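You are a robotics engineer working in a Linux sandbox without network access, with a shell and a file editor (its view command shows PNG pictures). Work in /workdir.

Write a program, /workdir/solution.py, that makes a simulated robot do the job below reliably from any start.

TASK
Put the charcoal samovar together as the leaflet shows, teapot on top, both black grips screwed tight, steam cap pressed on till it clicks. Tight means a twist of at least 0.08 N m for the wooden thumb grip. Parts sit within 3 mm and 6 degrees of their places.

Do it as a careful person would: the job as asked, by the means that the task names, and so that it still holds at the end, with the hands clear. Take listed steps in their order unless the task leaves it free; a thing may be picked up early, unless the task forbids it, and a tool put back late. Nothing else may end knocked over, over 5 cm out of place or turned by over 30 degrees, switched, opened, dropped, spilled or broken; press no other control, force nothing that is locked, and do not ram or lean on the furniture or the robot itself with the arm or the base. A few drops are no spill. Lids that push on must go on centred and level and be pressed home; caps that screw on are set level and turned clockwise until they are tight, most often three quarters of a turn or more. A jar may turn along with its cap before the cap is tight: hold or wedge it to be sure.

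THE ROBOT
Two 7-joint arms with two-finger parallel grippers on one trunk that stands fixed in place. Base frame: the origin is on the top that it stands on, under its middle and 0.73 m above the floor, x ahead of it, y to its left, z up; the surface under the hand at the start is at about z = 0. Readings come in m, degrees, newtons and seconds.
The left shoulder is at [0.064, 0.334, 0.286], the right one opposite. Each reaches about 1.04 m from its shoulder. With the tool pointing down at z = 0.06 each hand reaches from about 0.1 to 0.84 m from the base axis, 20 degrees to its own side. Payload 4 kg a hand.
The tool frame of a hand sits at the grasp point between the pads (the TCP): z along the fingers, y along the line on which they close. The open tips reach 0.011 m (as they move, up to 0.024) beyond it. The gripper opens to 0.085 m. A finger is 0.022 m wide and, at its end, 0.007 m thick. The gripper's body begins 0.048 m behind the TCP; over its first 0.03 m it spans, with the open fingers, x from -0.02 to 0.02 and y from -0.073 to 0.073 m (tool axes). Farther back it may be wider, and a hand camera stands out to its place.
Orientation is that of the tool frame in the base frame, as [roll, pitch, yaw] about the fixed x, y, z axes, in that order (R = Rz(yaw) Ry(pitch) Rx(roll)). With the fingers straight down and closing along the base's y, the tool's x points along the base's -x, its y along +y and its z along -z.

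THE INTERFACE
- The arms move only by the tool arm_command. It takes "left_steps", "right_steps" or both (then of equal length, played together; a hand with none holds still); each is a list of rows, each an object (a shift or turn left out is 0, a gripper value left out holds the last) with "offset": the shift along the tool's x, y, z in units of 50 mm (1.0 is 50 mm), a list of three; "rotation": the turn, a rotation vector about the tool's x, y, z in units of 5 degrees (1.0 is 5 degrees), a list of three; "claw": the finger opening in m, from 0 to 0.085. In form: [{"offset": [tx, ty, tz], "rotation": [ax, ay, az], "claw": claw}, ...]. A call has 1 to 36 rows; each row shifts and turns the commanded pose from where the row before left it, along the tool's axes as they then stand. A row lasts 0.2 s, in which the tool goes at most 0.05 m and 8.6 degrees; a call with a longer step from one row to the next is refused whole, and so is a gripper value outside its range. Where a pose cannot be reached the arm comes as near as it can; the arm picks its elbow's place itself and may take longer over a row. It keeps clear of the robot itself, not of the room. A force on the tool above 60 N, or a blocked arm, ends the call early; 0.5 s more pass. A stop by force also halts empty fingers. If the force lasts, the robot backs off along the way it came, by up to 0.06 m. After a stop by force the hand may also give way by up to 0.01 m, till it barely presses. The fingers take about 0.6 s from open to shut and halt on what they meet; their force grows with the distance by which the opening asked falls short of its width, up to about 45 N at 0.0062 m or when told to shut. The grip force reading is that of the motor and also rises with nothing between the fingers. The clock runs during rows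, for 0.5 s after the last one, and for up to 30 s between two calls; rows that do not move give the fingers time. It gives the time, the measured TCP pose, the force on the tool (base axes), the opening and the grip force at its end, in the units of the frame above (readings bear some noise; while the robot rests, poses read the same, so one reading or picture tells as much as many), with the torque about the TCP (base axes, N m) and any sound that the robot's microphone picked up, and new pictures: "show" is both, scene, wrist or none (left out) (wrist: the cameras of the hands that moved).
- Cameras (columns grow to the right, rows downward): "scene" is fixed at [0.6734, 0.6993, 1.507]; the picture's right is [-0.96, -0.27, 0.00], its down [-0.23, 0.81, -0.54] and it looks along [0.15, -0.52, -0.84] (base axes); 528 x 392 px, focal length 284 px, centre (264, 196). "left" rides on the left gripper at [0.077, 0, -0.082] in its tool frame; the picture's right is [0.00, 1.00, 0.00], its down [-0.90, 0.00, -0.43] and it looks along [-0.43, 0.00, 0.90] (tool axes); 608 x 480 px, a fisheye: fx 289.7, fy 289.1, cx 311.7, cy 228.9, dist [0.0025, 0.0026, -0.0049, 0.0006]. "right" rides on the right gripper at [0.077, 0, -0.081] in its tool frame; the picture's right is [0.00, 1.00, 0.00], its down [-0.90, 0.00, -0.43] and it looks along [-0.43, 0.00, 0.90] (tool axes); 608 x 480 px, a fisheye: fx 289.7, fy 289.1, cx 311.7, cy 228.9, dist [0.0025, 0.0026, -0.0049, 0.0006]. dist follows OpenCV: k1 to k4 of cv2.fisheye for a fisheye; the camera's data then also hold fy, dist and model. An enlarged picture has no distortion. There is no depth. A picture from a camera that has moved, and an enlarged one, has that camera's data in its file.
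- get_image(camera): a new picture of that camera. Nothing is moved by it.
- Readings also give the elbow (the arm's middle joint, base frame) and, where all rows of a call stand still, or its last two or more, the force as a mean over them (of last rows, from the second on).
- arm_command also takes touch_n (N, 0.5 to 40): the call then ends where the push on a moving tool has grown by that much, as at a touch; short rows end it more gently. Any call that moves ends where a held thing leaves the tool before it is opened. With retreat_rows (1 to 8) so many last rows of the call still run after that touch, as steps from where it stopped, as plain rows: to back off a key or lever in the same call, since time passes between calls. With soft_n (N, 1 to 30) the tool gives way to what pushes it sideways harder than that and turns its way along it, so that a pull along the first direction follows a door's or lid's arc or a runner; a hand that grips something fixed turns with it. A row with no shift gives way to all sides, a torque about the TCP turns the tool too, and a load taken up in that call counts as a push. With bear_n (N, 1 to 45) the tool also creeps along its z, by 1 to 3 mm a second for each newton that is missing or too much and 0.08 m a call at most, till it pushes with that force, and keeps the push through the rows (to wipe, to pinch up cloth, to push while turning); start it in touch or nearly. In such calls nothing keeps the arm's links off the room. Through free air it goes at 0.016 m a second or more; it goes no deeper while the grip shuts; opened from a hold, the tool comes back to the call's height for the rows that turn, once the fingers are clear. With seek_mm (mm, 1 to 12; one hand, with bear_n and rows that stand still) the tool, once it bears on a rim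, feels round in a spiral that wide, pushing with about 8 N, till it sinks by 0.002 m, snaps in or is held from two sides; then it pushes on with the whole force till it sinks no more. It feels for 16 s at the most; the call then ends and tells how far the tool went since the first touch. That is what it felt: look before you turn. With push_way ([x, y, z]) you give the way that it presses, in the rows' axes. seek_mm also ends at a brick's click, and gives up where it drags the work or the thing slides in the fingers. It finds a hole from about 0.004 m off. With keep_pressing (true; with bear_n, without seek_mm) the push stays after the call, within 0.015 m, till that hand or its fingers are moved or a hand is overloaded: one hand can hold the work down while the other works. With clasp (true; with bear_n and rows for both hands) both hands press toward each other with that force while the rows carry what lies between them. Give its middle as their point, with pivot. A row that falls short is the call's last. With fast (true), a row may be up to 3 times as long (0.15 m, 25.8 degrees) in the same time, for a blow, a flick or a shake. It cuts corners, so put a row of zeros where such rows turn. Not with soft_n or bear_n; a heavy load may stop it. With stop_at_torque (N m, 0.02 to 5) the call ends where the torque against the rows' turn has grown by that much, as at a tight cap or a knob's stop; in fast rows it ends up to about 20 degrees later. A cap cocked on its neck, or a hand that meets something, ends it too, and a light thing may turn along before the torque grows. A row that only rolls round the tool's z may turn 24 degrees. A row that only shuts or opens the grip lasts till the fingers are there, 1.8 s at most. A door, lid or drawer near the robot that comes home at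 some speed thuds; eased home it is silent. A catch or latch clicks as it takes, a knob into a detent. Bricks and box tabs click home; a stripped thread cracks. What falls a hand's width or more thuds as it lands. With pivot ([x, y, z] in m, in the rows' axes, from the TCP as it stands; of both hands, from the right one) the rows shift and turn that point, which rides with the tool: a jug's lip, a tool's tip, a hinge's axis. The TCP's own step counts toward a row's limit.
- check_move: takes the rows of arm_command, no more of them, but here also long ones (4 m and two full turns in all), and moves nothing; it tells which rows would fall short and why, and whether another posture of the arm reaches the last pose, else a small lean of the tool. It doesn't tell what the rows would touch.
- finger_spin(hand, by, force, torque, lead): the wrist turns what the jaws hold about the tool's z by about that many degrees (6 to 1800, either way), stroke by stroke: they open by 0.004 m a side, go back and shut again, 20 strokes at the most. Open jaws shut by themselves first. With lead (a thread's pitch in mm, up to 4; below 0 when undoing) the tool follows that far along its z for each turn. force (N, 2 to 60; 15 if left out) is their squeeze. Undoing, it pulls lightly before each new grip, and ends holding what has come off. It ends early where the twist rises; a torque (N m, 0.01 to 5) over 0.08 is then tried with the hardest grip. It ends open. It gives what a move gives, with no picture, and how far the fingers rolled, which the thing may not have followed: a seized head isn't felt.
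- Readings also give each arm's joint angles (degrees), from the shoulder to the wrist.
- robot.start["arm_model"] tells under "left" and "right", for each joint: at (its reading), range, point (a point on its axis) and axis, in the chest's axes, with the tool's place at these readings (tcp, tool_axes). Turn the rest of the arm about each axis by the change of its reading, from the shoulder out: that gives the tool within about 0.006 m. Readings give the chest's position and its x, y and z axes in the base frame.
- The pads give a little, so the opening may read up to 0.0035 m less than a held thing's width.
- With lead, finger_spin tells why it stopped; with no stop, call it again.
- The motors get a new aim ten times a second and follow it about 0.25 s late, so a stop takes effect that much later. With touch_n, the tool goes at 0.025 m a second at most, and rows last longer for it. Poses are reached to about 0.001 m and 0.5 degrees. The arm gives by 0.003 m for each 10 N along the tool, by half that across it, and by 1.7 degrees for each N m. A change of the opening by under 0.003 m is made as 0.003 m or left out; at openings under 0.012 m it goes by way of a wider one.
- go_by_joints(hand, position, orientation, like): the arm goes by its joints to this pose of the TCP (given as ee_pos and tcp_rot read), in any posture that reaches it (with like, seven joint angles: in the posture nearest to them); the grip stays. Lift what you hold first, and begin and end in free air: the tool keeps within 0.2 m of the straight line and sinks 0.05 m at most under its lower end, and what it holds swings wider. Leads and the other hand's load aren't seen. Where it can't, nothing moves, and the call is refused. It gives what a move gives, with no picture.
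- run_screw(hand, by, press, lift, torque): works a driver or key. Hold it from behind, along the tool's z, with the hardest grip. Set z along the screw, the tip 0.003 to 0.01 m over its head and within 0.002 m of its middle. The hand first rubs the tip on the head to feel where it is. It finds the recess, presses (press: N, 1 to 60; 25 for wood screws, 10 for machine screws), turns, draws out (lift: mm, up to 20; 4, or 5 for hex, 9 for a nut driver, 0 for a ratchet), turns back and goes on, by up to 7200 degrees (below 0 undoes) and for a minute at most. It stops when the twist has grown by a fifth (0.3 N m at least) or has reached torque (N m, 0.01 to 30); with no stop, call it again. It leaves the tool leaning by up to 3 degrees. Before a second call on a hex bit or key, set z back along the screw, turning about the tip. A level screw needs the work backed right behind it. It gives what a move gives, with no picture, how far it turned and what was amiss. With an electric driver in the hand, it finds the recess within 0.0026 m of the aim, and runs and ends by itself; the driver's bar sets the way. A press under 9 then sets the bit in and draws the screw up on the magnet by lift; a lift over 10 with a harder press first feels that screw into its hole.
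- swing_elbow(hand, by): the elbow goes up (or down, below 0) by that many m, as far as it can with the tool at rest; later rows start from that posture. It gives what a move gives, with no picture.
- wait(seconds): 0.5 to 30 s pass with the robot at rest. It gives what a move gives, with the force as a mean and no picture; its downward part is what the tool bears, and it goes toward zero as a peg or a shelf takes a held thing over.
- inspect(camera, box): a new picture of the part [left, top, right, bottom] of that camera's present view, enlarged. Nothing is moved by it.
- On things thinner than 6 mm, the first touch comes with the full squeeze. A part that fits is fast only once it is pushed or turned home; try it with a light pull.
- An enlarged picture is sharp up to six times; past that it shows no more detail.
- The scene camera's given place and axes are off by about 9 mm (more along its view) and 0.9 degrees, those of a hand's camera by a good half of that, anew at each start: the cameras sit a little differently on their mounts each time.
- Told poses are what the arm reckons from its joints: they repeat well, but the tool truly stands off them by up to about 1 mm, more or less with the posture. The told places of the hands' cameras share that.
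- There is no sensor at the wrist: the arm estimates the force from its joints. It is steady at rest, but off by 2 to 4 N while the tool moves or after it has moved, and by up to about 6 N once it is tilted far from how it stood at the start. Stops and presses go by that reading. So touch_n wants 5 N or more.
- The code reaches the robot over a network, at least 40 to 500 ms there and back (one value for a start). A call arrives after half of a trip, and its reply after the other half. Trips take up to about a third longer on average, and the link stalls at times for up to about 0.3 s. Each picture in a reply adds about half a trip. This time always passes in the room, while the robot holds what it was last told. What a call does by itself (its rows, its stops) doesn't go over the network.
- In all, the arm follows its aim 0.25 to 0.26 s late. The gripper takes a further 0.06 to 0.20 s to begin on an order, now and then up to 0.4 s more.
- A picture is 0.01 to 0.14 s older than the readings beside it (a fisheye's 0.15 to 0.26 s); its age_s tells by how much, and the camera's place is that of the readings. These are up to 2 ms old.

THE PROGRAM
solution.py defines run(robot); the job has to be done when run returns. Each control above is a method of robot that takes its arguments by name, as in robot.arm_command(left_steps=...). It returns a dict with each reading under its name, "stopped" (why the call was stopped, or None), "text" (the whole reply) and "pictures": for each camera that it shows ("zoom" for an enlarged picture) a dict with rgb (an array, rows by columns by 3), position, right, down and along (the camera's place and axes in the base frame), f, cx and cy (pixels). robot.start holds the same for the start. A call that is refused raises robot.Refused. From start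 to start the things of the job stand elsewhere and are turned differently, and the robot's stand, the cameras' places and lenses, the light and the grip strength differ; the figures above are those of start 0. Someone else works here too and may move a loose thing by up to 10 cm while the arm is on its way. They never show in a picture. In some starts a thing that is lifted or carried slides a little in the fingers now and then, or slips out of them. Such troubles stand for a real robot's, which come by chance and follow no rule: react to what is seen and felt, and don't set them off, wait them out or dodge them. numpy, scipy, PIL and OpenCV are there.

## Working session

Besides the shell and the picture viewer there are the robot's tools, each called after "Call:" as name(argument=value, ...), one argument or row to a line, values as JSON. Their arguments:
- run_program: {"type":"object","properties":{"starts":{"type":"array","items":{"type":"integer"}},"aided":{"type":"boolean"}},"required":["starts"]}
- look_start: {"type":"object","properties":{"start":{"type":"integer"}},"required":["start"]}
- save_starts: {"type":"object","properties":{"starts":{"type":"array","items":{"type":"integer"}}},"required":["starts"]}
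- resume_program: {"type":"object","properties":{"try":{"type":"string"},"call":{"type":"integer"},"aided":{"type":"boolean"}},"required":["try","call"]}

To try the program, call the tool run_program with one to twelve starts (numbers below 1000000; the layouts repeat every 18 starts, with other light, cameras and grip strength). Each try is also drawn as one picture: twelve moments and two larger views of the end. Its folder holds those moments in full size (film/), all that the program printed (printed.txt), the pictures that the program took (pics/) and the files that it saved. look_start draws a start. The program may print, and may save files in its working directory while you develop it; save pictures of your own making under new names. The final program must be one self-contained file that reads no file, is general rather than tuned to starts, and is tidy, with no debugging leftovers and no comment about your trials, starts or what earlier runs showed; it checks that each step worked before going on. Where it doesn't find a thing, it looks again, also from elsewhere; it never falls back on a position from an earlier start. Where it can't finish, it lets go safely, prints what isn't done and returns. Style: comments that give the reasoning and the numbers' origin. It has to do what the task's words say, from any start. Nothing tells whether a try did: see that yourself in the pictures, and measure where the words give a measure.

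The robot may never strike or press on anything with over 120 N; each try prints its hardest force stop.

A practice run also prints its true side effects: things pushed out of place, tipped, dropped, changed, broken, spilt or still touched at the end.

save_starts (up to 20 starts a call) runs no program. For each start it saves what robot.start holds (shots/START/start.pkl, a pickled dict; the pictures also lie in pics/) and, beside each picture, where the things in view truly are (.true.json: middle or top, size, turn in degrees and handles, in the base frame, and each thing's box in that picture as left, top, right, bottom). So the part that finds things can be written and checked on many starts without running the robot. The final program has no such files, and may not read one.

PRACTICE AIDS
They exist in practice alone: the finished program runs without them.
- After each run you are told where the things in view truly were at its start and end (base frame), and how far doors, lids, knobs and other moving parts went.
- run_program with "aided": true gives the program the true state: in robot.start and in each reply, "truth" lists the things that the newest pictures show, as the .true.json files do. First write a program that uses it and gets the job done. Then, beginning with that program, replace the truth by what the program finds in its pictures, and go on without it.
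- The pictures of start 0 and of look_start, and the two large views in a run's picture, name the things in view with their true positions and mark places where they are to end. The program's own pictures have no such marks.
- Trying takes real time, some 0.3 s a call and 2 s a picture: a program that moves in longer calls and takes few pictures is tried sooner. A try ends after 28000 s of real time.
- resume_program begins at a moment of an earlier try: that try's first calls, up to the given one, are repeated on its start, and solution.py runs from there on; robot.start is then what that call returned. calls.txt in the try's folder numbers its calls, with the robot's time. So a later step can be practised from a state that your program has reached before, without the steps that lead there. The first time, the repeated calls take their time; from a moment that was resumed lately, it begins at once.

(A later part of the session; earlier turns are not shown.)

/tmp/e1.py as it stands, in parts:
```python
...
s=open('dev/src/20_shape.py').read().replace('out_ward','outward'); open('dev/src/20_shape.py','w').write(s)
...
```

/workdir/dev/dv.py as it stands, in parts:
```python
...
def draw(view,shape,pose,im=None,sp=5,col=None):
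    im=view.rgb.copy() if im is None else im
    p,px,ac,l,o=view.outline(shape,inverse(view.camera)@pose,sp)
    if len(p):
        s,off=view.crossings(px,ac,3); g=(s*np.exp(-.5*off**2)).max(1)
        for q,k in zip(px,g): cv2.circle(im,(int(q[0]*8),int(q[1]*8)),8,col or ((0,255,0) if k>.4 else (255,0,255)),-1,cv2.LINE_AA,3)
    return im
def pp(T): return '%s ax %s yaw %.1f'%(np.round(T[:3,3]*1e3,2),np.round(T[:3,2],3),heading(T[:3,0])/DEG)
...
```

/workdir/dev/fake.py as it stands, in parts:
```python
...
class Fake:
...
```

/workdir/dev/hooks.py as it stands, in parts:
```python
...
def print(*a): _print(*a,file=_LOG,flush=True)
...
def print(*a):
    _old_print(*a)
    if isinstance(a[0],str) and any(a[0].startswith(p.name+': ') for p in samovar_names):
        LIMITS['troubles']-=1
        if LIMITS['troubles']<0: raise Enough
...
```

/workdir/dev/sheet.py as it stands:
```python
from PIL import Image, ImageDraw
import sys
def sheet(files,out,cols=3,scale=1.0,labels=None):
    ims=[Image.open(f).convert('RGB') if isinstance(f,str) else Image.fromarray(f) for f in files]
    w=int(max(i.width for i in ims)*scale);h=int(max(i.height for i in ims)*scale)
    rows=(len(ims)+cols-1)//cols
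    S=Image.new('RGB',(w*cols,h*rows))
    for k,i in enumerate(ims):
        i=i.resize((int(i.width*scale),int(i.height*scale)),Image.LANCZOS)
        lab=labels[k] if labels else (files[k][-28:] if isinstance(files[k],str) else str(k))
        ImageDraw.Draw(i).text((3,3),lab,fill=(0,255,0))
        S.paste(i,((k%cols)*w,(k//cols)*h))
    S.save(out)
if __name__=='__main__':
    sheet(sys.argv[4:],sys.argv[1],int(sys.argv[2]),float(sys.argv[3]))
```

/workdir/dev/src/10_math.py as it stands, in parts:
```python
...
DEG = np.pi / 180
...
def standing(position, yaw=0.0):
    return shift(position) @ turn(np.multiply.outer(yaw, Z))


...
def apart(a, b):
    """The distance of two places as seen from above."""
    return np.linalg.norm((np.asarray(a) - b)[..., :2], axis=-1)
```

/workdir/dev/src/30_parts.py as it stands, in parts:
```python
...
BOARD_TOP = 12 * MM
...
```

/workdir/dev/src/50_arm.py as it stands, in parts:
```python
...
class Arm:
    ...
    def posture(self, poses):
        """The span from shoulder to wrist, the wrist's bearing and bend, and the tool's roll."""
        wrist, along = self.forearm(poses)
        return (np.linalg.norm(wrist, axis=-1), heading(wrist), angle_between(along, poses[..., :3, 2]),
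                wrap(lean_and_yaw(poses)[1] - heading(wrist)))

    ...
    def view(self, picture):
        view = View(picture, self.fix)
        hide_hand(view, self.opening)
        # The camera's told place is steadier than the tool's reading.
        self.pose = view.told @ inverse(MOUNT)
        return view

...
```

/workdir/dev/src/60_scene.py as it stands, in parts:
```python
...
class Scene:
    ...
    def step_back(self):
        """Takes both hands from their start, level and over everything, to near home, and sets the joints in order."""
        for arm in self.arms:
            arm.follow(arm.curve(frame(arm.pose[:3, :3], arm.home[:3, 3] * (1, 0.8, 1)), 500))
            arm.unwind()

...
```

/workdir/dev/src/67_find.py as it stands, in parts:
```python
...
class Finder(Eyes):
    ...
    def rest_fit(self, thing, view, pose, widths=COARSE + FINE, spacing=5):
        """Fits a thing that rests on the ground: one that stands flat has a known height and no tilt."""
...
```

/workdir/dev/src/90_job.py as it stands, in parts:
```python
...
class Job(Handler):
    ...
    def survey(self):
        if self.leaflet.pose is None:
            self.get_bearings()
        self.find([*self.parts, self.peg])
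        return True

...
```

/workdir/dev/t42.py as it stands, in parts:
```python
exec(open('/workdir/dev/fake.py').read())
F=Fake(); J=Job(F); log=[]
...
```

View /tmp/s.png

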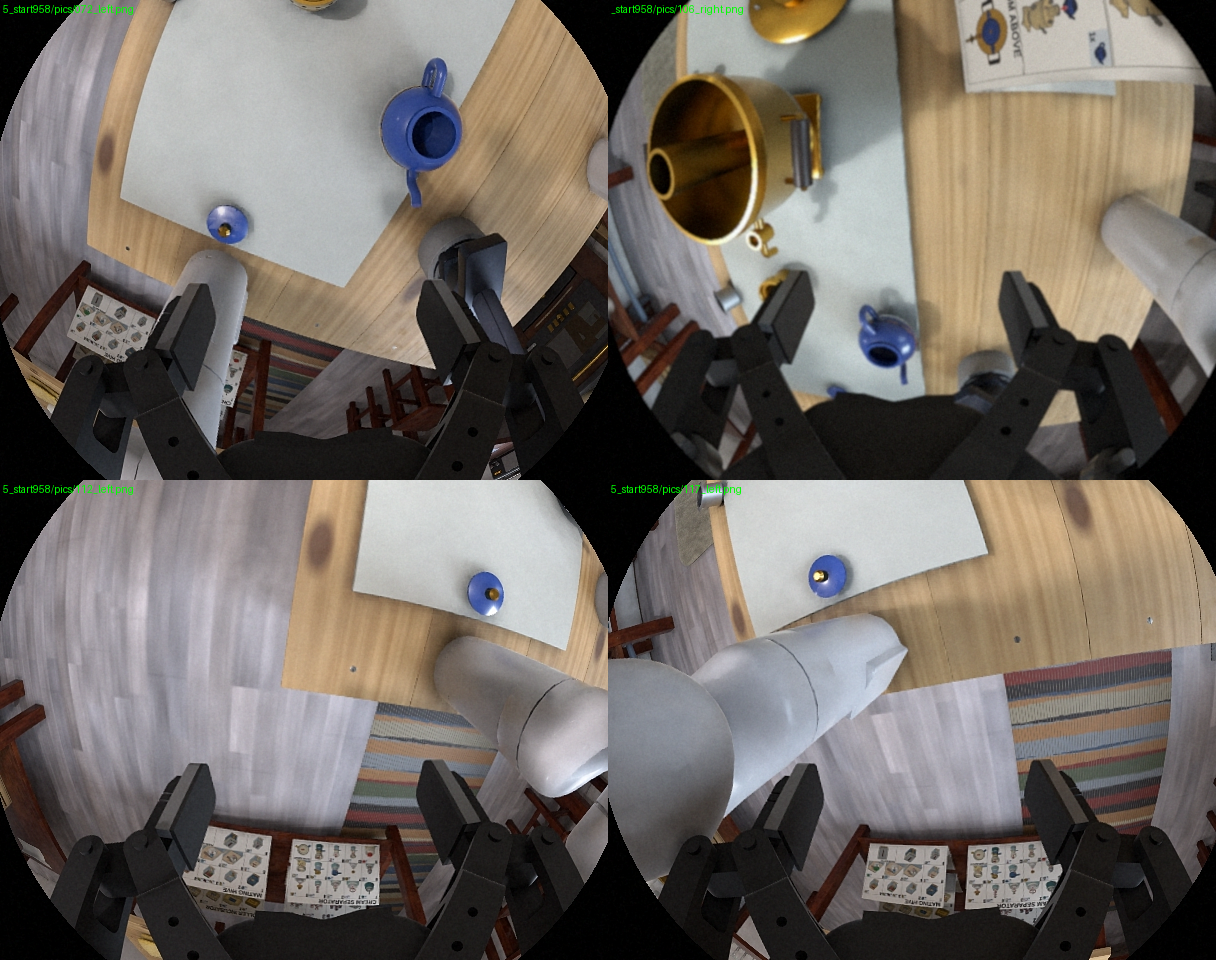

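```bash
cd /workdir && export OMP_NUM_THREADS=1 && cat dev/fake.py; time python dev/t42.py runs/065_start958; cat dev/src/67_find.py
```

```text
# offline replay of a try's pictures with an ideal arm; prints memory peaks
import sys
def mem():
exec(open('/workdir/dev/dv.py').read())
run_dir=sys.argv[1]; n=int(run_dir.split('start')[1])
class Done(BaseException): pass
class Fake:
    class Refused(Exception): pass
    def __init__(s):
        s.start=pickle.load(open('shots/%d/start.pkl'%(n%18),'rb')); s.F=sorted(glob.glob(run_dir+'/pics/*.png'))[3:]
        for k in('left','right'): s.start['pictures'][k]=s.load(run_dir+'/pics/000_%s.png'%k)
        s.r={k:v for k,v in s.start.items() if k!='pictures'}; s.r['stopped']=None
    def load(s,f): return dict(json.load(open(f[:-3]+'json')),rgb=cv2.imread(f)[...,::-1].copy())
    def arm_command(s,**k):
        for side in('left','right'):
            T=frame(Rotation.from_euler('xyz',s.r[side+'_tcp_rot'],degrees=True).as_matrix(),s.r[side+'_ee_pos'])
            for row in k.get(side+'_steps',()):
                if 'claw' in row: raise Done
                T=T@nudge(np.r_[np.array(row.get('offset',[0,0,0]))*.05,np.array(row.get('rotation',[0,0,0]))*5*DEG])
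            s.r[side+'_ee_pos']=T[:3,3]; s.r[side+'_tcp_rot']=Rotation.from_matrix(T[:3,:3]).as_euler('xyz',degrees=True)
        return dict(s.r)
    def go_by_joints(s,hand,position,orientation,like): s.r[hand+'_ee_pos']=position; s.r[hand+'_tcp_rot']=orientation; return dict(s.r)
    def swing_elbow(s,**k): return dict(s.r)
    def check_move(s,**k): return dict(text='')
    def get_image(s,camera):
        while 'zoom' in s.F[0]: s.F.pop(0)
        return dict(pictures={camera:s.load(s.F.pop(0))})
    def inspect(s,camera,box):
        while 'zoom' not in s.F[0]: s.F.pop(0)
        return dict(pictures=dict(zoom=s.load(s.F.pop(0))))
069_zoom.png teapot cover [0.14  0.267 0.027] tilt 0 sh 0.84 merit 928
072_left.png brewing teapot [0.189 0.035 0.045] tilt 1 sh 0.57 merit 310
079_zoom.png ring cover [ 0.593 -0.247  0.025] tilt 0 sh 0.81 merit 1440
080_zoom.png peg [ 0.632 -0.079  0.024] tilt 0 sh 0.82 merit 504
082_zoom.png chimney damper [ 0.52  -0.355  0.019] tilt 38 sh 0.66 merit 435
083_zoom.png steam cap [ 0.595 -0.403  0.021] tilt 0 sh 0.66 merit 193
085_zoom.png left thumb grip [ 0.674 -0.342  0.02 ] tilt 4 sh 0.76 merit 296
086_zoom.png right thumb grip [ 0.675 -0.048  0.025] tilt 0 sh 0.67 merit 301
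093_zoom.png teapot crown [0.354 0.094 0.035] tilt 0 sh 0.81 merit 2287
094_zoom.png leaf infuser [0.426 0.229 0.025] tilt 25 sh 0.81 merit 955
ended Trouble('the left arm finds no way home')
[440.21 -34.13   0.  ] ax [0. 0. 1.] yaw 136.5 [ 501.69 -412.3     0.  ] ax [0. 0. 1.] yaw 138.7
left thumb grip [ 673.79 -342.98    7.39] ax [-0.005  0.063  0.998] yaw 0.8 True
right thumb grip [675.12 -47.97  12.  ] ax [-0.  0.  1.] yaw 0.1 True


# ---------------------------------------------------------------- finding things

# The ground on which parts are looked for, in the board's axes, at about the height of a part's middle.
FIELD = np.stack(np.meshgrid(np.arange(-0.56, 0.56, CELL), np.arange(-0.27, 0.27, CELL), [0.022]), -1)[:, :, 0]


class Finder(Eyes):
    def __init__(self, robot):
        super().__init__(robot)
        self.glances = [(arm, arm.view(arm.lens)) for arm in self.arms]

    def calibrate_both(self):
        """Measures both cameras' mounts on the body, and which way round that stands."""
        body, close = self.body, []
        for arm in self.arms:
            close += [(arm, view) for view in self.calibrate(arm)]
            self.glances.append((arm, arm.glance()))
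        for arm, view in self.glances + close:
            view.camera = view.told @ arm.fix
        # Only the tap tells the body's front from its back, and any one view may hide it.
        views = [view for _, view in close]
        body.pose = max(body.pose @ spins(2),
                        key=lambda pose: fit(body.shape, views, pose, spread(1, 1, 0, 1), FINE).merit)

    def get_bearings(self):
        """Finds the body, measures the cameras on it, then finds the board and the leaflet."""
        self.glances += [(arm, arm.glance()) for arm in self.arms]
        self.find_body([view for _, view in self.glances])
        self.calibrate_both()
        views = [view for _, view in self.glances]
        poses = table_poses(range(0, 180, 5))
        bears_body = (np.abs(carry(inverse(poses), [self.body.pose[:3, 3]])[:, 0, :2]) < BOARD_HALF).all(1)
        self.find_flat(self.board, BOARD_CORNERS, poses[bears_body], views)
        # The leaflet stands to be read: behind one of the board's edges, and facing the board.
        poses = table_poses(range(0, 360, 6))
        ahead, foot = (np.abs(carry(inverse(self.board.pose) @ poses, [(0, -d, 0)])[:, 0, :2]) for d in (0.25, 0))
        faces_board = (ahead < BOARD_HALF).all(1) & (foot > BOARD_HALF).any(1)
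        self.find_flat(self.leaflet, LEAFLET_CORNERS, poses[faces_board], views)
        self.glances.clear()

    def find_body(self, views):
        """The body is the one tall brass thing: all pictures are less pale just inside its wall than just outside."""
        shape, poses, ring = self.body.shape, table_poses([0], BOARD_TOP), level(np.arange(12) * 30 * DEG)

        def wall(width):
            return [np.concatenate([r * ring + h * Z for h in (0.09, 0.15)]) for r in (0.08 + width, 0.071 - width)]

        for attempt in range(6):
            pose = roughly(views, wall, poses)
            arm = self.vantage(carry(pose, 0.15 * Z), 0.26, 0.12)
            view = arm.look(carry(pose, 0.15 * Z), 0.16)
            match = max((fit(shape, [view], guess, spread(15, 10, 1, 5))
                         for guess in search(shape, view, pose @ spins(36), 0.06, 2.5 * MM, 8)),
                        key=lambda match: match.merit)
            if match.share > 0.5:
                self.body.pose = upright(match.pose, BOARD_TOP)
                return
            views = [*views, arm.glance()]
            if attempt % 2:  # each place gets two looks
                poses = poses[apart(poses[:, :3, 3], pose[:3, 3]) > 0.06]
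        raise Trouble("the body is not found")

    def follow_body(self, views):
        """Finds the body where it has been moved to, which is 10 cm off at most: first its place, then its heading."""
        shape, steps = self.with_fittings(self.body).shape, np.arange(-0.1, 0.11, 0.025)
        places = shift(np.stack(np.meshgrid(steps, steps, [0]), -1).reshape(-1, 3))
        match = Match(self.body.pose, 0, 0)
        for moves, reach in ((places, 15 * MM), (spins(72), 3 * MM)):
            match = max((fit(shape, views, upright(guess, BOARD_TOP), spread(10, 0, 0, 5)) for view in views
                         for guess in search(shape, view, match.pose @ moves, reach, 2.5 * MM, 5)),
                        key=lambda match: match.merit, default=match)
        if match.share > THERE:
            self.move(self.body, match.pose)

    def keep_track_of_body(self):
        """Looks at the body from above, or else from farther off and from other sides. Returns the view."""
        glances = []
        for _ in range(6):
            arm = self.vantage(carry(self.body.pose, 0.16 * Z), 0.34 if glances else 0.28, 0.12, unlike=glances[-1:])
            seen, view = self.check_body(arm, 2)
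            if seen:
                return view
            glances.append(arm.glance())
            if len(glances) > 1:  # in any one view, the teapot may hide all that tells the body's heading
                self.follow_body(glances[-2:])
        raise Trouble("the body is not found")

    def find_flat(self, thing, corners, poses, views):
        """Finds the board or the leaflet, and looks at it from elsewhere until another look changes nothing."""
        last, near = np.full(3, np.inf), []
        for _ in range(8):
            pose = roughly(views, lambda width: border(corners * MM, width), poses)
            match = fit(thing.shape, views, pose, spread(10, 0, 0, 2), COARSE + FINE, pose)
            middle = carry(match.pose, thing.shape.middle)
            if apart(middle, last) < 0.03:
                # Whole pictures meet 0.3 to 0.7 of the outline at the right place, and about 0.1 at a wrong one.
                if match.share > 0.2:
                    thing.pose = match.pose
                    return
                poses = poses[apart(carry(poses, [thing.shape.middle])[:, 0], middle) > 0.05]
            last, near = middle, [self.vantage(middle, 0.42, 0.15, unlike=near).glance()]
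            views += near
        raise Trouble(f"the {thing.name} is not found")

    def proposals(self, view):
        """Which cells of the field a whole picture shows well, and the spots there that nothing known explains."""
        to_camera, ground = inverse(view.camera), carry(self.board.pose, FIELD)
        known = covered(view, [carry(to_camera @ thing.pose, cloud) for thing in self.things()
                               for cloud in thing.shape.clouds], 2)
        pixels = view.project(ground)
        shown = sample(view.free * ~known, pixels, cv2.INTER_NEAREST) > 0
        # A spot near the picture's border or the fingers is left for a view that shows the whole of it.
        whole = sample(cv2.erode(view.free, np.ones((51, 51), np.uint8)), pixels, cv2.INTER_NEAREST) > 0
        near = shown & whole & (angle_between(view.camera[:3, 3] - ground, Z) < 40 * DEG)
        spots = blobs(sample(log_colours(view.rgb, 0.7), pixels), shown)
        return near, [(contrast, ground[tuple(cell)]) for contrast, cell in spots if near[tuple(cell)]]

    def find(self, wanted, around=None):
        """Looks over the table, from around outward, until the wanted things have been found."""
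        ground = carry(self.board.pose, FIELD)
        beyond = np.linalg.norm(np.maximum(np.abs(FIELD[..., :2]) - BOARD_HALF, 0), axis=2)
        # Parts lie on the board or just off it. One that was moved or dropped lies about 10 cm from where it was.
        likely = np.exp(-beyond / 0.04) * (1 if around is None else np.exp(-apart(ground, around) / 0.1))
        # Each of three sweeps looks from other places, and at fainter spots, than the one before.
        for faintest, distance in ((0.2, 0.33), (0.12, 0.27), (0.07, 0.3)):
            unseen = likely.copy()
            for _ in range(10):
                if all(thing.pose is not None for thing in wanted):
                    return
                taken = self.gap(ground[::4, ::4, None] + np.outer([0, 0.06, 0.12], Z), self.things()) < 0.02
                unseen *= ~np.kron(taken, np.ones((4, 4), bool))[:len(unseen)]
                worth = cv2.GaussianBlur(unseen, (0, 0), 0.07 / CELL) * (unseen > 0)
                worth = worth * self.random.uniform(0.9, 1, unseen.shape)
                point = ground[np.unravel_index(worth.argmax(), worth.shape)]
                unseen[apart(ground, point) < 0.04] = 0
                arm = self.vantage(point, distance, 0.1)
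                view, tried = arm.glance(), []
                near, spots = self.proposals(view)
                unseen[near] = 0
                while any(thing.pose is None for thing in wanted):
                    spots = [(contrast, place) for contrast, place in spots
                             if contrast > faintest and all(apart(place, other) > 0.02 for other in tried)]
                    if not spots or len(tried) > 11:
                        break
                    tried.append(spots[0][1])
                    if self.identify(arm, tried[-1]):
                        spots = self.proposals(view)[1]

    def find_anew(self, around):
        """Looks again for the loose parts within a hand's width of a place: they may have been mistaken or moved."""
        near = [part for part in self.parts
                if part.pose is not None and not part.mounted and apart(part.middle, around) < 0.08]
        for part in near:
            part.forget()
        self.find(near, around)

    def is_sure(self, match, thing):
        """The right shape meets 0.6 to 0.95 of its edges; a wrong one, under 0.55 or only a short stretch."""
        # In dim light a black grip shows little more than its outline, which makes up about half of its edges.
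        return match.share > (0.48 if thing in self.grips else 0.55) and match.merit > 150

    def identify(self, arm, point):
        """Looks closely at a spot, for the two large parts first. Returns whether a missing thing was found there."""
        for large, radius in ((True, 0.13), (False, 0.07)):
            missing = [thing for thing in (*self.parts, self.peg) if thing.pose is None and thing.large == large]
            if missing:
                view = arm.look(point, radius)
                match, thing = max(((self.recognise(thing, view, point), thing) for thing in missing),
                                   key=lambda pair: pair[0].merit * self.is_sure(*pair))
                if self.is_sure(match, thing):
                    thing.pose = match.pose
                    return True
        return False

    def recognise(self, thing, view, point):
        """The best fit of a thing that rests on the ground and covers point: standing, upside down, or anyhow."""
        shape, eye = thing.shape, view.camera[:3, 3]
        scale = view.f / np.linalg.norm(point - eye)
        blur = np.clip(shape.radius / 18, 1 * MM, 3 * MM)
        widths = np.geomspace(max(0.1 * shape.radius * scale, 4), 1.5, 7)
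        # A group of guesses is: where the axis may point, how many turns about it are tried, how many are kept.
        if thing is self.cover:
            groups = [([Z], 36, 3), (directions(80)[1:6], 12, 3)]  # it can only be picked up when nearly upright
        elif thing is self.pot:
            groups = [([Z], 36, 3), (directions(80)[1:6], 12, 3), (directions(80)[6:], 15, 10)]
        else:
            groups = [([Z], 36, 3), ([-Z], 12, 1), (directions(200 if thing.round else 110)[1:-1], 10, 14)]
        self.aim([view], thing, shift(point - shape.middle))
        finalists = [Match(shift(point), 0, 0)]
        for axes, count, keep in groups:
            turns = spins(1) if thing.round else spins(count)[:count // len(thing.turns)]
            ways = (np.array([swing(Z, axis) for axis in axes])[:, None] @ turns).reshape(-1, 4, 4)
            if thing is self.pot:  # its handle and spout keep the line between them within 40 degrees of level
                ways = ways[np.abs(ways[:, 2, 0]) < np.sin(40 * DEG)]
            guesses = shift(point) @ ways @ shift(-shape.middle)
            found = search(shape, view, guesses, 0.8 * shape.radius + 6 * MM, blur, keep)
            if len(axes) == 1:
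                found = [frame((swing(pose[:3, 2], axes[0]) @ pose)[:3, :3], pose[:3, 3]) for pose in found]
            rough = [self.rest_fit(thing, view, there, widths, 9)
                     for pose in found for there in self.settled(thing, pose, eye)]
            rough = [match for match in rough if self.covers(thing, view, match.pose, point)]
            if rough:
                pose = max(rough, key=lambda match: match.merit).pose
                match = self.rest_fit(thing, view, pose, FINE)
                if thing.large and match.share > 0.4:
                    match = self.rest_fit(thing, view, self.spun(thing, [view], match.pose), FINE)
                finalists.append(match)
        return max(finalists, key=lambda match: match.worth)

    def examine(self, arm, part):
        """Looks at a loose part from where the hand is, and brings its pose up to date or forgets it."""
        view = arm.look(part.middle, part.shape.radius + 20 * MM)
        anew = self.recognise(part, view, part.middle)
        same = self.rest_fit(part, view, part.pose)
        # Two fits to the same pose differ by a few percent, so a new pose has to do better than that.
        match = anew if self.is_sure(anew, part) and anew.worth > 1.03 * same.worth else same
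        if match.share < 0.45:
            part.forget()
            raise Trouble("it is no longer where it was")
        part.pose = nearest(match.pose @ (spins(360) if part.round else part.turns), part.pose)

    def settled(self, thing, pose, eye):
        """The pose slid along the line of sight until the thing rests on the board, or on the table beside it."""
        ray = carry(pose, thing.shape.middle) - eye
        for height in (BOARD_TOP, 0):
            there = shift(ray * (height - carry(pose, thing.shape.cloud)[:, 2].min()) / ray[2]) @ pose
            borne = self.ground(carry(there, thing.shape.middle), 4 * MM) > 0
            points = carry(there, thing.shape.cloud)
            if borne if height else (points[:, 2] - self.ground(points, -4 * MM)).min() > -4 * MM:
                yield there

    def rest_fit(self, thing, view, pose, widths=COARSE + FINE, spacing=5):
        """Fits a thing that rests on the ground: one that stands flat has a known height and no tilt."""
        allowed = spread(4, 0.3, 0, 0 if thing.round else 8) if is_flat(pose) else spread(4, 2, 8, 8)
        pivot = shift(carry(pose, thing.shape.middle[2] * Z))
        match = fit(thing.shape, [view], pose, allowed, widths, pivot, spacing=spacing)
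        # Resting on the ground tells its distance better than its size in the picture does.
        for there in self.settled(thing, match.pose, view.camera[:3, 3]):
            if alike(there, match.pose, 5 * MM, 1 * DEG):
                return match._replace(pose=there)
        return match

    def covers(self, thing, view, pose, point):
        """Whether the thing has room at pose, most of it would be in the picture, and in front of point or near it."""
        others, middle = self.things(thing), carry(pose, thing.shape.middle)
        # The grips are alike, so one fits on the other without cutting into it. No two middles lie within 12 mm.
        if (self.gap(carry(pose, thing.shape.cloud), others) < -6 * MM
                or any(np.linalg.norm(other.middle - middle) < 12 * MM for other in others)):
            return False
        pixels = view.project(carry(pose, thing.shape.cloud))
        beside = -cv2.pointPolygonTest(cv2.convexHull(pixels.astype(np.float32)), view.project(point), True)
        return view.sees(pixels).mean() > 0.6 and beside < 8 * MM * view.f / np.linalg.norm(point - view.camera[:3, 3])
real	0m56.356s
user	0m56.208s
sys	0m0.314s
```

```bash
cd /workdir && tail -22 runs/065_start959/calls.txt; ls runs/065_start959/pics | tail -8; f=$(ls runs/065_start959/pics/*.json | tail -1); cat $f
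```

```text
492 977.8 s arm_command
493 978.9 s arm_command
494 981.0 s arm_command
495 982.3 s arm_command
496 982.5 s inspect
497 983.0 s check_move
498 984.9 s arm_command
499 985.1 s inspect
500 986.1 s check_move
501 988.0 s arm_command
502 988.2 s inspect
503 989.2 s check_move
504 991.1 s arm_command
505 991.3 s inspect
506 993.5 s check_move
507 996.0 s arm_command
508 996.3 s inspect
509 1000.4 s check_move
510 1003.5 s arm_command
511 1003.7 s inspect
512 1005.4 s check_move
513 1007.1 s arm_command
557_zoom.json
557_zoom.png
560_zoom.json
560_zoom.png
563_zoom.json
563_zoom.png
566_zoom.json
566_zoom.png
{"position": [0.5766, 0.0967, 0.327], "right": [-0.3028, -0.9499, 0.0778], "down": [-0.8664, 0.3083, 0.3927], "along": [-0.397, 0.0515, -0.9164], "f": 982.6, "cx": 124.3, "cy": 854.1, "age_s": 0.217}
```

View /workdir/runs/065_start959/film.png

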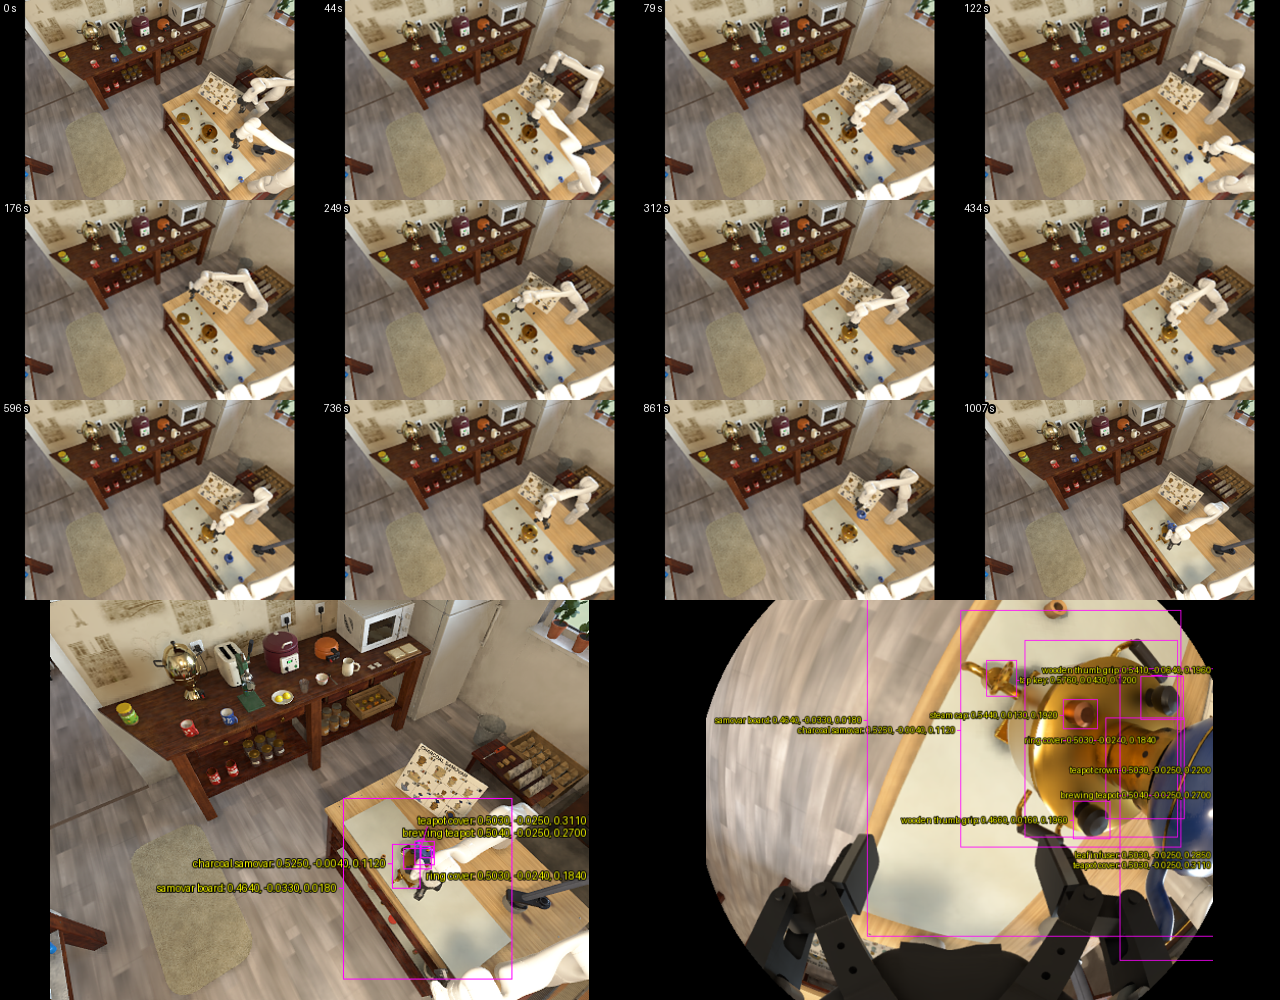

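```bash
cd /workdir && export OMP_NUM_THREADS=1 && python dev/sheet.py /tmp/s.png 3 0.8 runs/065_start958/pics/{078_right,080_zoom,090_right,092_zoom,093_zoom,094_zoom,098_right,101_right,103_zoom}.png; grep -n "peg" dev/src/*.py
```

```text
dev/src/30_parts.py:126:    """The board, the wooden peg that stands on it, and the leaflet; origins lie on the table, x along the long side."""
dev/src/30_parts.py:129:    peg = Shape([lathe([0, 0, 12, 0, 12, 24, 7.1, 24, 6.1, 23, 6.1, 4, 0, 4])])
dev/src/30_parts.py:132:    return Thing("board", board), Thing("peg", peg), Thing("leaflet", leaflet)
dev/src/60_scene.py:14:        self.board, self.peg, self.leaflet = furnishings()
dev/src/60_scene.py:24:        return [thing for thing in (self.body, *self.parts, self.peg, self.leaflet, *self.posts)
dev/src/67_find.py:167:            missing = [thing for thing in (*self.parts, self.peg) if thing.pose is None and thing.large == large]
dev/src/90_job.py:250:        self.find([*self.parts, self.peg])
```

View /tmp/s.png

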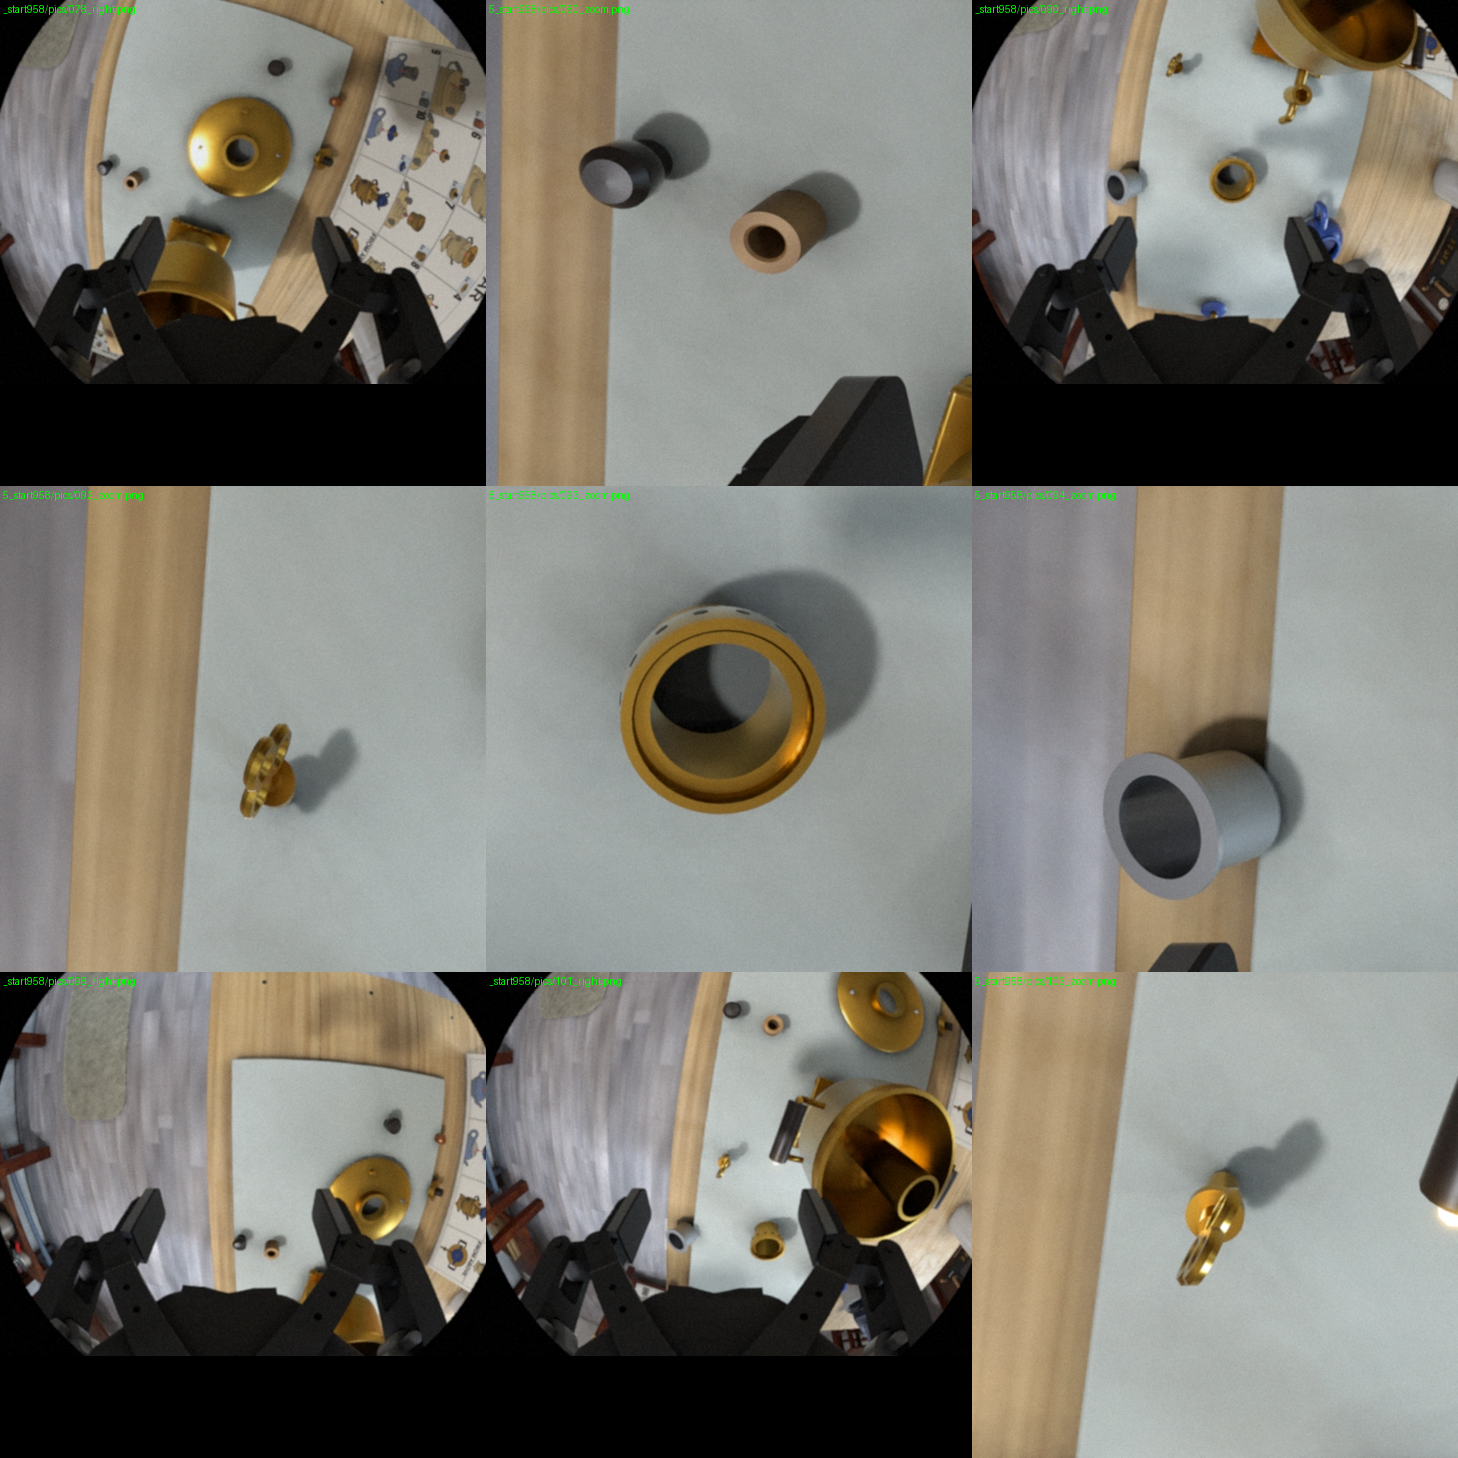

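```bash
cd /workdir && export OMP_NUM_THREADS=1 && cat dev/dv.py | head -30; cat > dev/t43.py <<'EOF'
exec(open('/workdir/dev/fake.py').read())
F=Fake(); J=Job(F)
oldr=Finder.recognise
saved=[]
def rec(self,thing,view,point):
    m=oldr(self,thing,view,point)
    if thing is self.key and apart(point,np.array([.511,.072,0]))<.05:
        print(F.last[-12:],point,pp(m.pose),m.share,m.merit,flush=True)
        cv2.imwrite('/tmp/k_%s.png'%F.last[-12:-9],draw(view,thing.shape,m.pose)[...,::-1])
        T=standing((.512,.073,BOARD_TOP),117*DEG); m2=self.rest_fit(thing,view,T); print('  from truth',pp(m2.pose),m2.share,m2.merit)
        cv2.imwrite('/tmp/k_%s_t.png'%F.last[-12:-9],draw(view,thing.shape,m2.pose)[...,::-1])
        saved.append((F.last,point,view.camera))
    return m
Finder.recognise=rec
ol=Fake.load
def load(s,f): s.last=f; return ol(s,f)
Fake.load=load
J.step_back()
try: J.survey()
except Exception as e: print('ended',repr(e))
pickle.dump(dict(fix=[a.fix for a in J.arms],poses=[a.pose for a in J.arms],saved=saved,things={t.name:t.pose for t in (J.body,*J.parts,J.board,J.peg,J.leaflet)}),open('/tmp/s958.pkl','wb'))
a=J.arms[0]; print(a.pose,[np.round(v,2) for v in a.posture(a.pose)])
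EOF
python dev/t43.py runs/065_start958; python dev/sheet.py /tmp/s.png 2 1 /tmp/k_*.png; cat dev/src/40_fit.py
```

```text
import pickle,sys,glob,json,time,os
sys.path.insert(0,'/workdir/dev')
from sheet import sheet
for _f in sorted(glob.glob('/workdir/dev/src/*.py')): exec(compile(open(_f).read(),_f,'exec'))
np.set_printoptions(precision=4, suppress=True, linewidth=200)
def loadpic(f): return pickle.load(open(f,'rb'))['pictures']['zoom']
def draw(view,shape,pose,im=None,sp=5,col=None):
    im=view.rgb.copy() if im is None else im
    p,px,ac,l,o=view.outline(shape,inverse(view.camera)@pose,sp)
    if len(p):
        s,off=view.crossings(px,ac,3); g=(s*np.exp(-.5*off**2)).max(1)
        for q,k in zip(px,g): cv2.circle(im,(int(q[0]*8),int(q[1]*8)),8,col or ((0,255,0) if k>.4 else (255,0,255)),-1,cv2.LINE_AA,3)
    return im
def pp(T): return '%s ax %s yaw %.1f'%(np.round(T[:3,3]*1e3,2),np.round(T[:3,2],3),heading(T[:3,0])/DEG)
def tri(obs):
    A=np.zeros((3,3));b=np.zeros(3)
    for v,u in obs:
        d=unit(v.camera[:3,:3]@np.r_[(np.array(u)-v.centre)/v.f,1]); M=np.eye(3)-np.outer(d,d); A+=M; b+=M@v.camera[:3,3]
    return np.linalg.solve(A,b)
def loadview(f):
    d=pickle.load(open(f,'rb')); T=d['told']
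    v=View(dict(rgb=cv2.imdecode(d['png'],1),right=T[:3,0],down=T[:3,1],along=T[:3,2],position=T[:3,3],f=d['f'],cx=d['centre'][0]+.5,cy=d['centre'][1]+.5))
    v.dist=d.get('dist'); v.scale=d.get('scale',v.scale); v.camera=d['camera']; v.free=cv2.imdecode(d['free'],0); v.d=d; v.name=os.path.basename(f)[:-4]
    return v
def LV(run,n): return loadview(glob.glob('/workdir/runs/%03d_*/%03d_*.pkl'%(run,n))[0])
def fishview(pic,fix=np.eye(4)):
    v=View(pic,fix); hide_hand(v,OPEN); return v
def truth(n): return json.load(open('/workdir/shots/%d/pics/000_scene.true.json'%(n%18)))['things']
exec(open('/workdir/dev/truthscene.py').read())
092_zoom.png [0.5138 0.0725 0.022 ] [511.86  73.69  12.  ] ax [0. 0. 1.] yaw 116.5 0.5148564690948101 201.48413846199398
  from truth [511.86  73.69  12.  ] ax [0. 0. 1.] yaw 116.5 0.5151759388776666 201.83835131557376
103_zoom.png [0.5066 0.0766 0.022 ] [511.89  73.61  12.  ] ax [-0.  0.  1.] yaw 117.5 0.5103917993306395 241.64361997601293
  from truth [511.89  73.61  12.  ] ax [0. 0. 1.] yaw 117.5 0.5101285527855888 241.28445919457576
ended Trouble('the left arm finds no way home')
[[ 0.4928 -0.8299  0.2615 -0.057 ]
 [-0.8687 -0.4868  0.0917  0.2655]
 [ 0.0512 -0.2724 -0.9608  0.2363]
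 [ 0.      0.      0.      1.    ]] [np.float64(0.33), np.float64(-2.69), np.float64(1.28), np.float64(1.64)]

# ---------------------------------------------------------------- pictures, and fitting shapes to them

class View:
    """A whole (fisheye) or an enlarged (pinhole) picture. told is the camera's told pose, fix its mount's error."""

    def __init__(self, picture, fix=np.eye(4)):
        axes = np.column_stack([picture["right"], picture["down"], picture["along"]])
        self.told = frame(Rotation.from_matrix(axes).as_matrix(), picture["position"])
        self.camera = self.told @ fix
        self.rgb, self.f, self.dist = picture["rgb"], picture["f"], picture.get("dist")
        self.scale = np.array([self.f, picture.get("fy", self.f)])
        self.centre = np.array([picture["cx"], picture["cy"]]) - 0.5
        self.free = np.zeros(self.rgb.shape[:2], np.uint8)
        self.free[4:-4, 4:-4] = 1
        if self.dist is not None:  # the fisheye's image ends about 62 degrees off its axis
            self.free &= cv2.circle(0 * self.free, self.centre.astype(int), int(60 * DEG * self.f), 1, -1)
        self.blockers = []  # shapes that may hide what is looked for, each with its pose as seen from the camera
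        self.maps = {}
        # The root lifts the faint edges of black parts to a par with those of bright ones.
        tone = cv2.GaussianBlur(np.sqrt(self.rgb.astype(np.float32) + 8) * 16, (0, 0), 1.0)
        self.slopes = [cv2.Sobel(tone, cv2.CV_32F, *order, scale=1 / 8) for order in ((1, 0), (0, 1))]
        self.grain = max(0.35, float(np.quantile(np.linalg.norm(self.slopes[0][::3, ::3], axis=2), 0.3)))

    def pixels(self, points):
        """Columns and rows of points that are given in the camera's axes."""
        if self.dist is None:
            return self.centre + self.scale * points[..., :2] / np.maximum(points[..., 2:], 1e-3)
        aside = np.hypot(points[..., :1], points[..., 1:2]) + 1e-9
        angle = np.minimum(np.arctan2(aside, points[..., 2:]), np.pi / 2)
        bent = angle * np.polyval([*self.dist[::-1], 1], angle ** 2)
        return self.centre + self.scale * points[..., :2] * (bent / aside)

    def project(self, points):
        return self.pixels(carry(inverse(self.camera), points))

    def sees(self, pixels):
        return sample(self.free, pixels, cv2.INTER_NEAREST) > 0

    def outline(self, shape, pose, spacing=5):
        """A shape's edges (pose in the camera's axes) that the picture can show: points, pixels, outward normals."""
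        step = spacing * max(pose[2, 3], 0.05) / self.f
        point, tangent, normal, outer = shape.edges(inverse(pose)[:3, 3], step)
        pixel, ahead, beside = (self.pixels(carry(pose, point + 1e-4 * d)) for d in (0, tangent, normal))
        across = unit(ahead - pixel) @ [[0, -1], [1, 0]]
        across *= np.where(((beside - pixel) * across).sum(1) < 0, -1, 1)[:, None]
        # Edges that run toward the camera are drawn short; they count by their length in the picture.
        length = np.minimum(np.linalg.norm(ahead - pixel, axis=1) * step / 1e-4 / spacing, 1.5)
        # Edges that fall on top of each other count once.
        cells = np.unique((pixel / spacing).round() @ [1, 4096], return_inverse=True)[1]
        length *= np.minimum(1.6 / np.bincount(cells, length + 1e-9), 1)[cells]
        keep = self.sees(pixel)
        for other, its_pose in self.blockers:
            into = inverse(its_pose)
            keep[keep] = other.hits(into[:3, 3], carry(into @ pose, point[keep])).min((1, 2), initial=9) > 0.995
        return point[keep], pixel[keep], across[keep], length[keep], outer[keep]

    def crossings(self, pixel, across, reach):
        """How surely a sharp edge crosses each normal (0 to 1), and at which offset, in steps of one pixel."""
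        steps = np.arange(-reach - 3, reach + 4, dtype=float)
        along = across @ [[0, 1], [-1, 0]]
        line = pixel[:, None] + steps[:, None] * across[:, None]
        sx, sy = (sum(sample(s, line + k * along[:, None]) for k in (-1.5, 0, 1.5)) / 3 for s in self.slopes)
        rise = np.linalg.norm(sx * across[:, None, :1] + sy * across[:, None, 1:], axis=2)
        skew = np.linalg.norm(sx * along[:, None, :1] + sy * along[:, None, 1:], axis=2)[:, 3:-3]
        mid, left, right = rise[:, 3:-3], rise[:, 2:-4], rise[:, 4:-2]
        # Shadows and reflections are soft: only what stands out from the slope 3 px to the side counts.
        sharp = np.maximum(mid - np.minimum(rise[:, :-6], rise[:, 6:]) / 2 - (rise[:, :-6] + rise[:, 6:]) / 4, 0)
        sure = sharp ** 2 / (sharp ** 2 + (2.5 * self.grain) ** 2) / (1 + (skew / (0.35 * mid + 1e-6)) ** 4)
        peak = (mid >= left) & (mid > right) & self.sees(line[:, 3:-3])
        offset = steps[3:-3] + np.clip((right - left) / (2 * (2 * mid - left - right) + 1e-6), -0.5, 0.5)
        return sure * peak, offset


def sample(image, pixels, how=cv2.INTER_LINEAR):
    where = np.clip(pixels, -99, 9999).astype(np.float32)
    if where.size == 0:
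        return np.zeros(where.shape[:-1] + image.shape[2:], image.dtype)
    grid = where.reshape(-1, where.shape[-2], 2)
    return cv2.remap(image, grid, None, how).reshape(where.shape[:-1] + image.shape[2:])


def solve(shape, views, place, spread, widths, x=None, spacing=5):
    """Finds the numbers x for which the shape, at place(x, view) in each camera's axes, lies on the pictures' edges.

    spread is how far each number is expected to be from zero. Each round pairs the model's edges with those in the
    picture within about one of widths (px). Also returns the share and the length (px) of the edges that were met.
    """
    spread = np.asarray(spread, float)
    x = np.zeros(len(spread)) if x is None else np.array(x, float)
    loose = np.flatnonzero(spread)
    for width in widths:
        normal, pull = np.diag(spread[loose] ** -2.0), -x[loose] / spread[loose] ** 2
        met = total = 0.0
        for view in views:
            pose = place(x, view)
            point, pixel, across, length, _ = view.outline(shape, pose, spacing)
            if not len(point):
                continue
            sure, offset = view.crossings(pixel, across, int(2.5 * width + 1))
            near = sure * np.exp(-0.5 * (offset / width) ** 2)
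            met += length @ (sure * np.exp(-0.5 * offset ** 2)).max(1)
            total += length.sum()
            if width < 2:
                near = near * (near == near.max(1, keepdims=True))
            weight = near.sum(1)
            miss = (near * offset).sum(1) / (weight + 1e-9)
            # Neighbouring points share their errors, so each is taken as good to no better than 1 px.
            weight = length * weight / (weight + 0.3) / max(1.0, width / 2) ** 2
            moved = [view.pixels(carry(place(x + 1e-5 * np.eye(len(x))[i], view), point)) for i in loose]
            slope = (((np.array(moved) - pixel) * across).sum(2) / 1e-5).T
            normal += slope.T @ (slope * weight[:, None])
            pull += slope.T @ (weight * miss)
        x[loose] += np.linalg.solve(normal, pull)
    return x, met / max(total, 1.0), met * spacing


# The widths (px) of a fit's rounds: the first ones catch an edge from afar, the last ones tell it from its neighbours.
COARSE = (8, 8, 6, 6, 4, 4, 3, 2)
FINE = (3, 2, 1.5, 1.2, 1, 1)


class Match(namedtuple("Match", "pose share length")):
    @property
    def merit(self):
        """The evidence for a fit: the length of the edges met, less half the length of those missed."""
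        return self.length * (1.5 - 0.5 / max(self.share, 0.01))

    @property
    def worth(self):
        """A fit that may tilt always does a little better than a flat one, so it has to do clearly better."""
        return self.merit * (1 if is_flat(self.pose) else 0.88)


def fit(shape, views, pose, spread, widths=COARSE + FINE, pivot=None, x=None, spacing=5):
    """Refines a pose. spread is along and about the pivot's axes, by default the shape's own, at its middle."""
    pivot = pose @ shift(shape.middle[2] * Z) if pivot is None else pivot
    before, after = {view: inverse(view.camera) @ pivot for view in views}, inverse(pivot) @ pose
    x, share, length = solve(shape, views, lambda x, view: before[view] @ nudge(x) @ after, spread, widths, x, spacing)
    return Match(pivot @ nudge(x) @ after, share, length)
```

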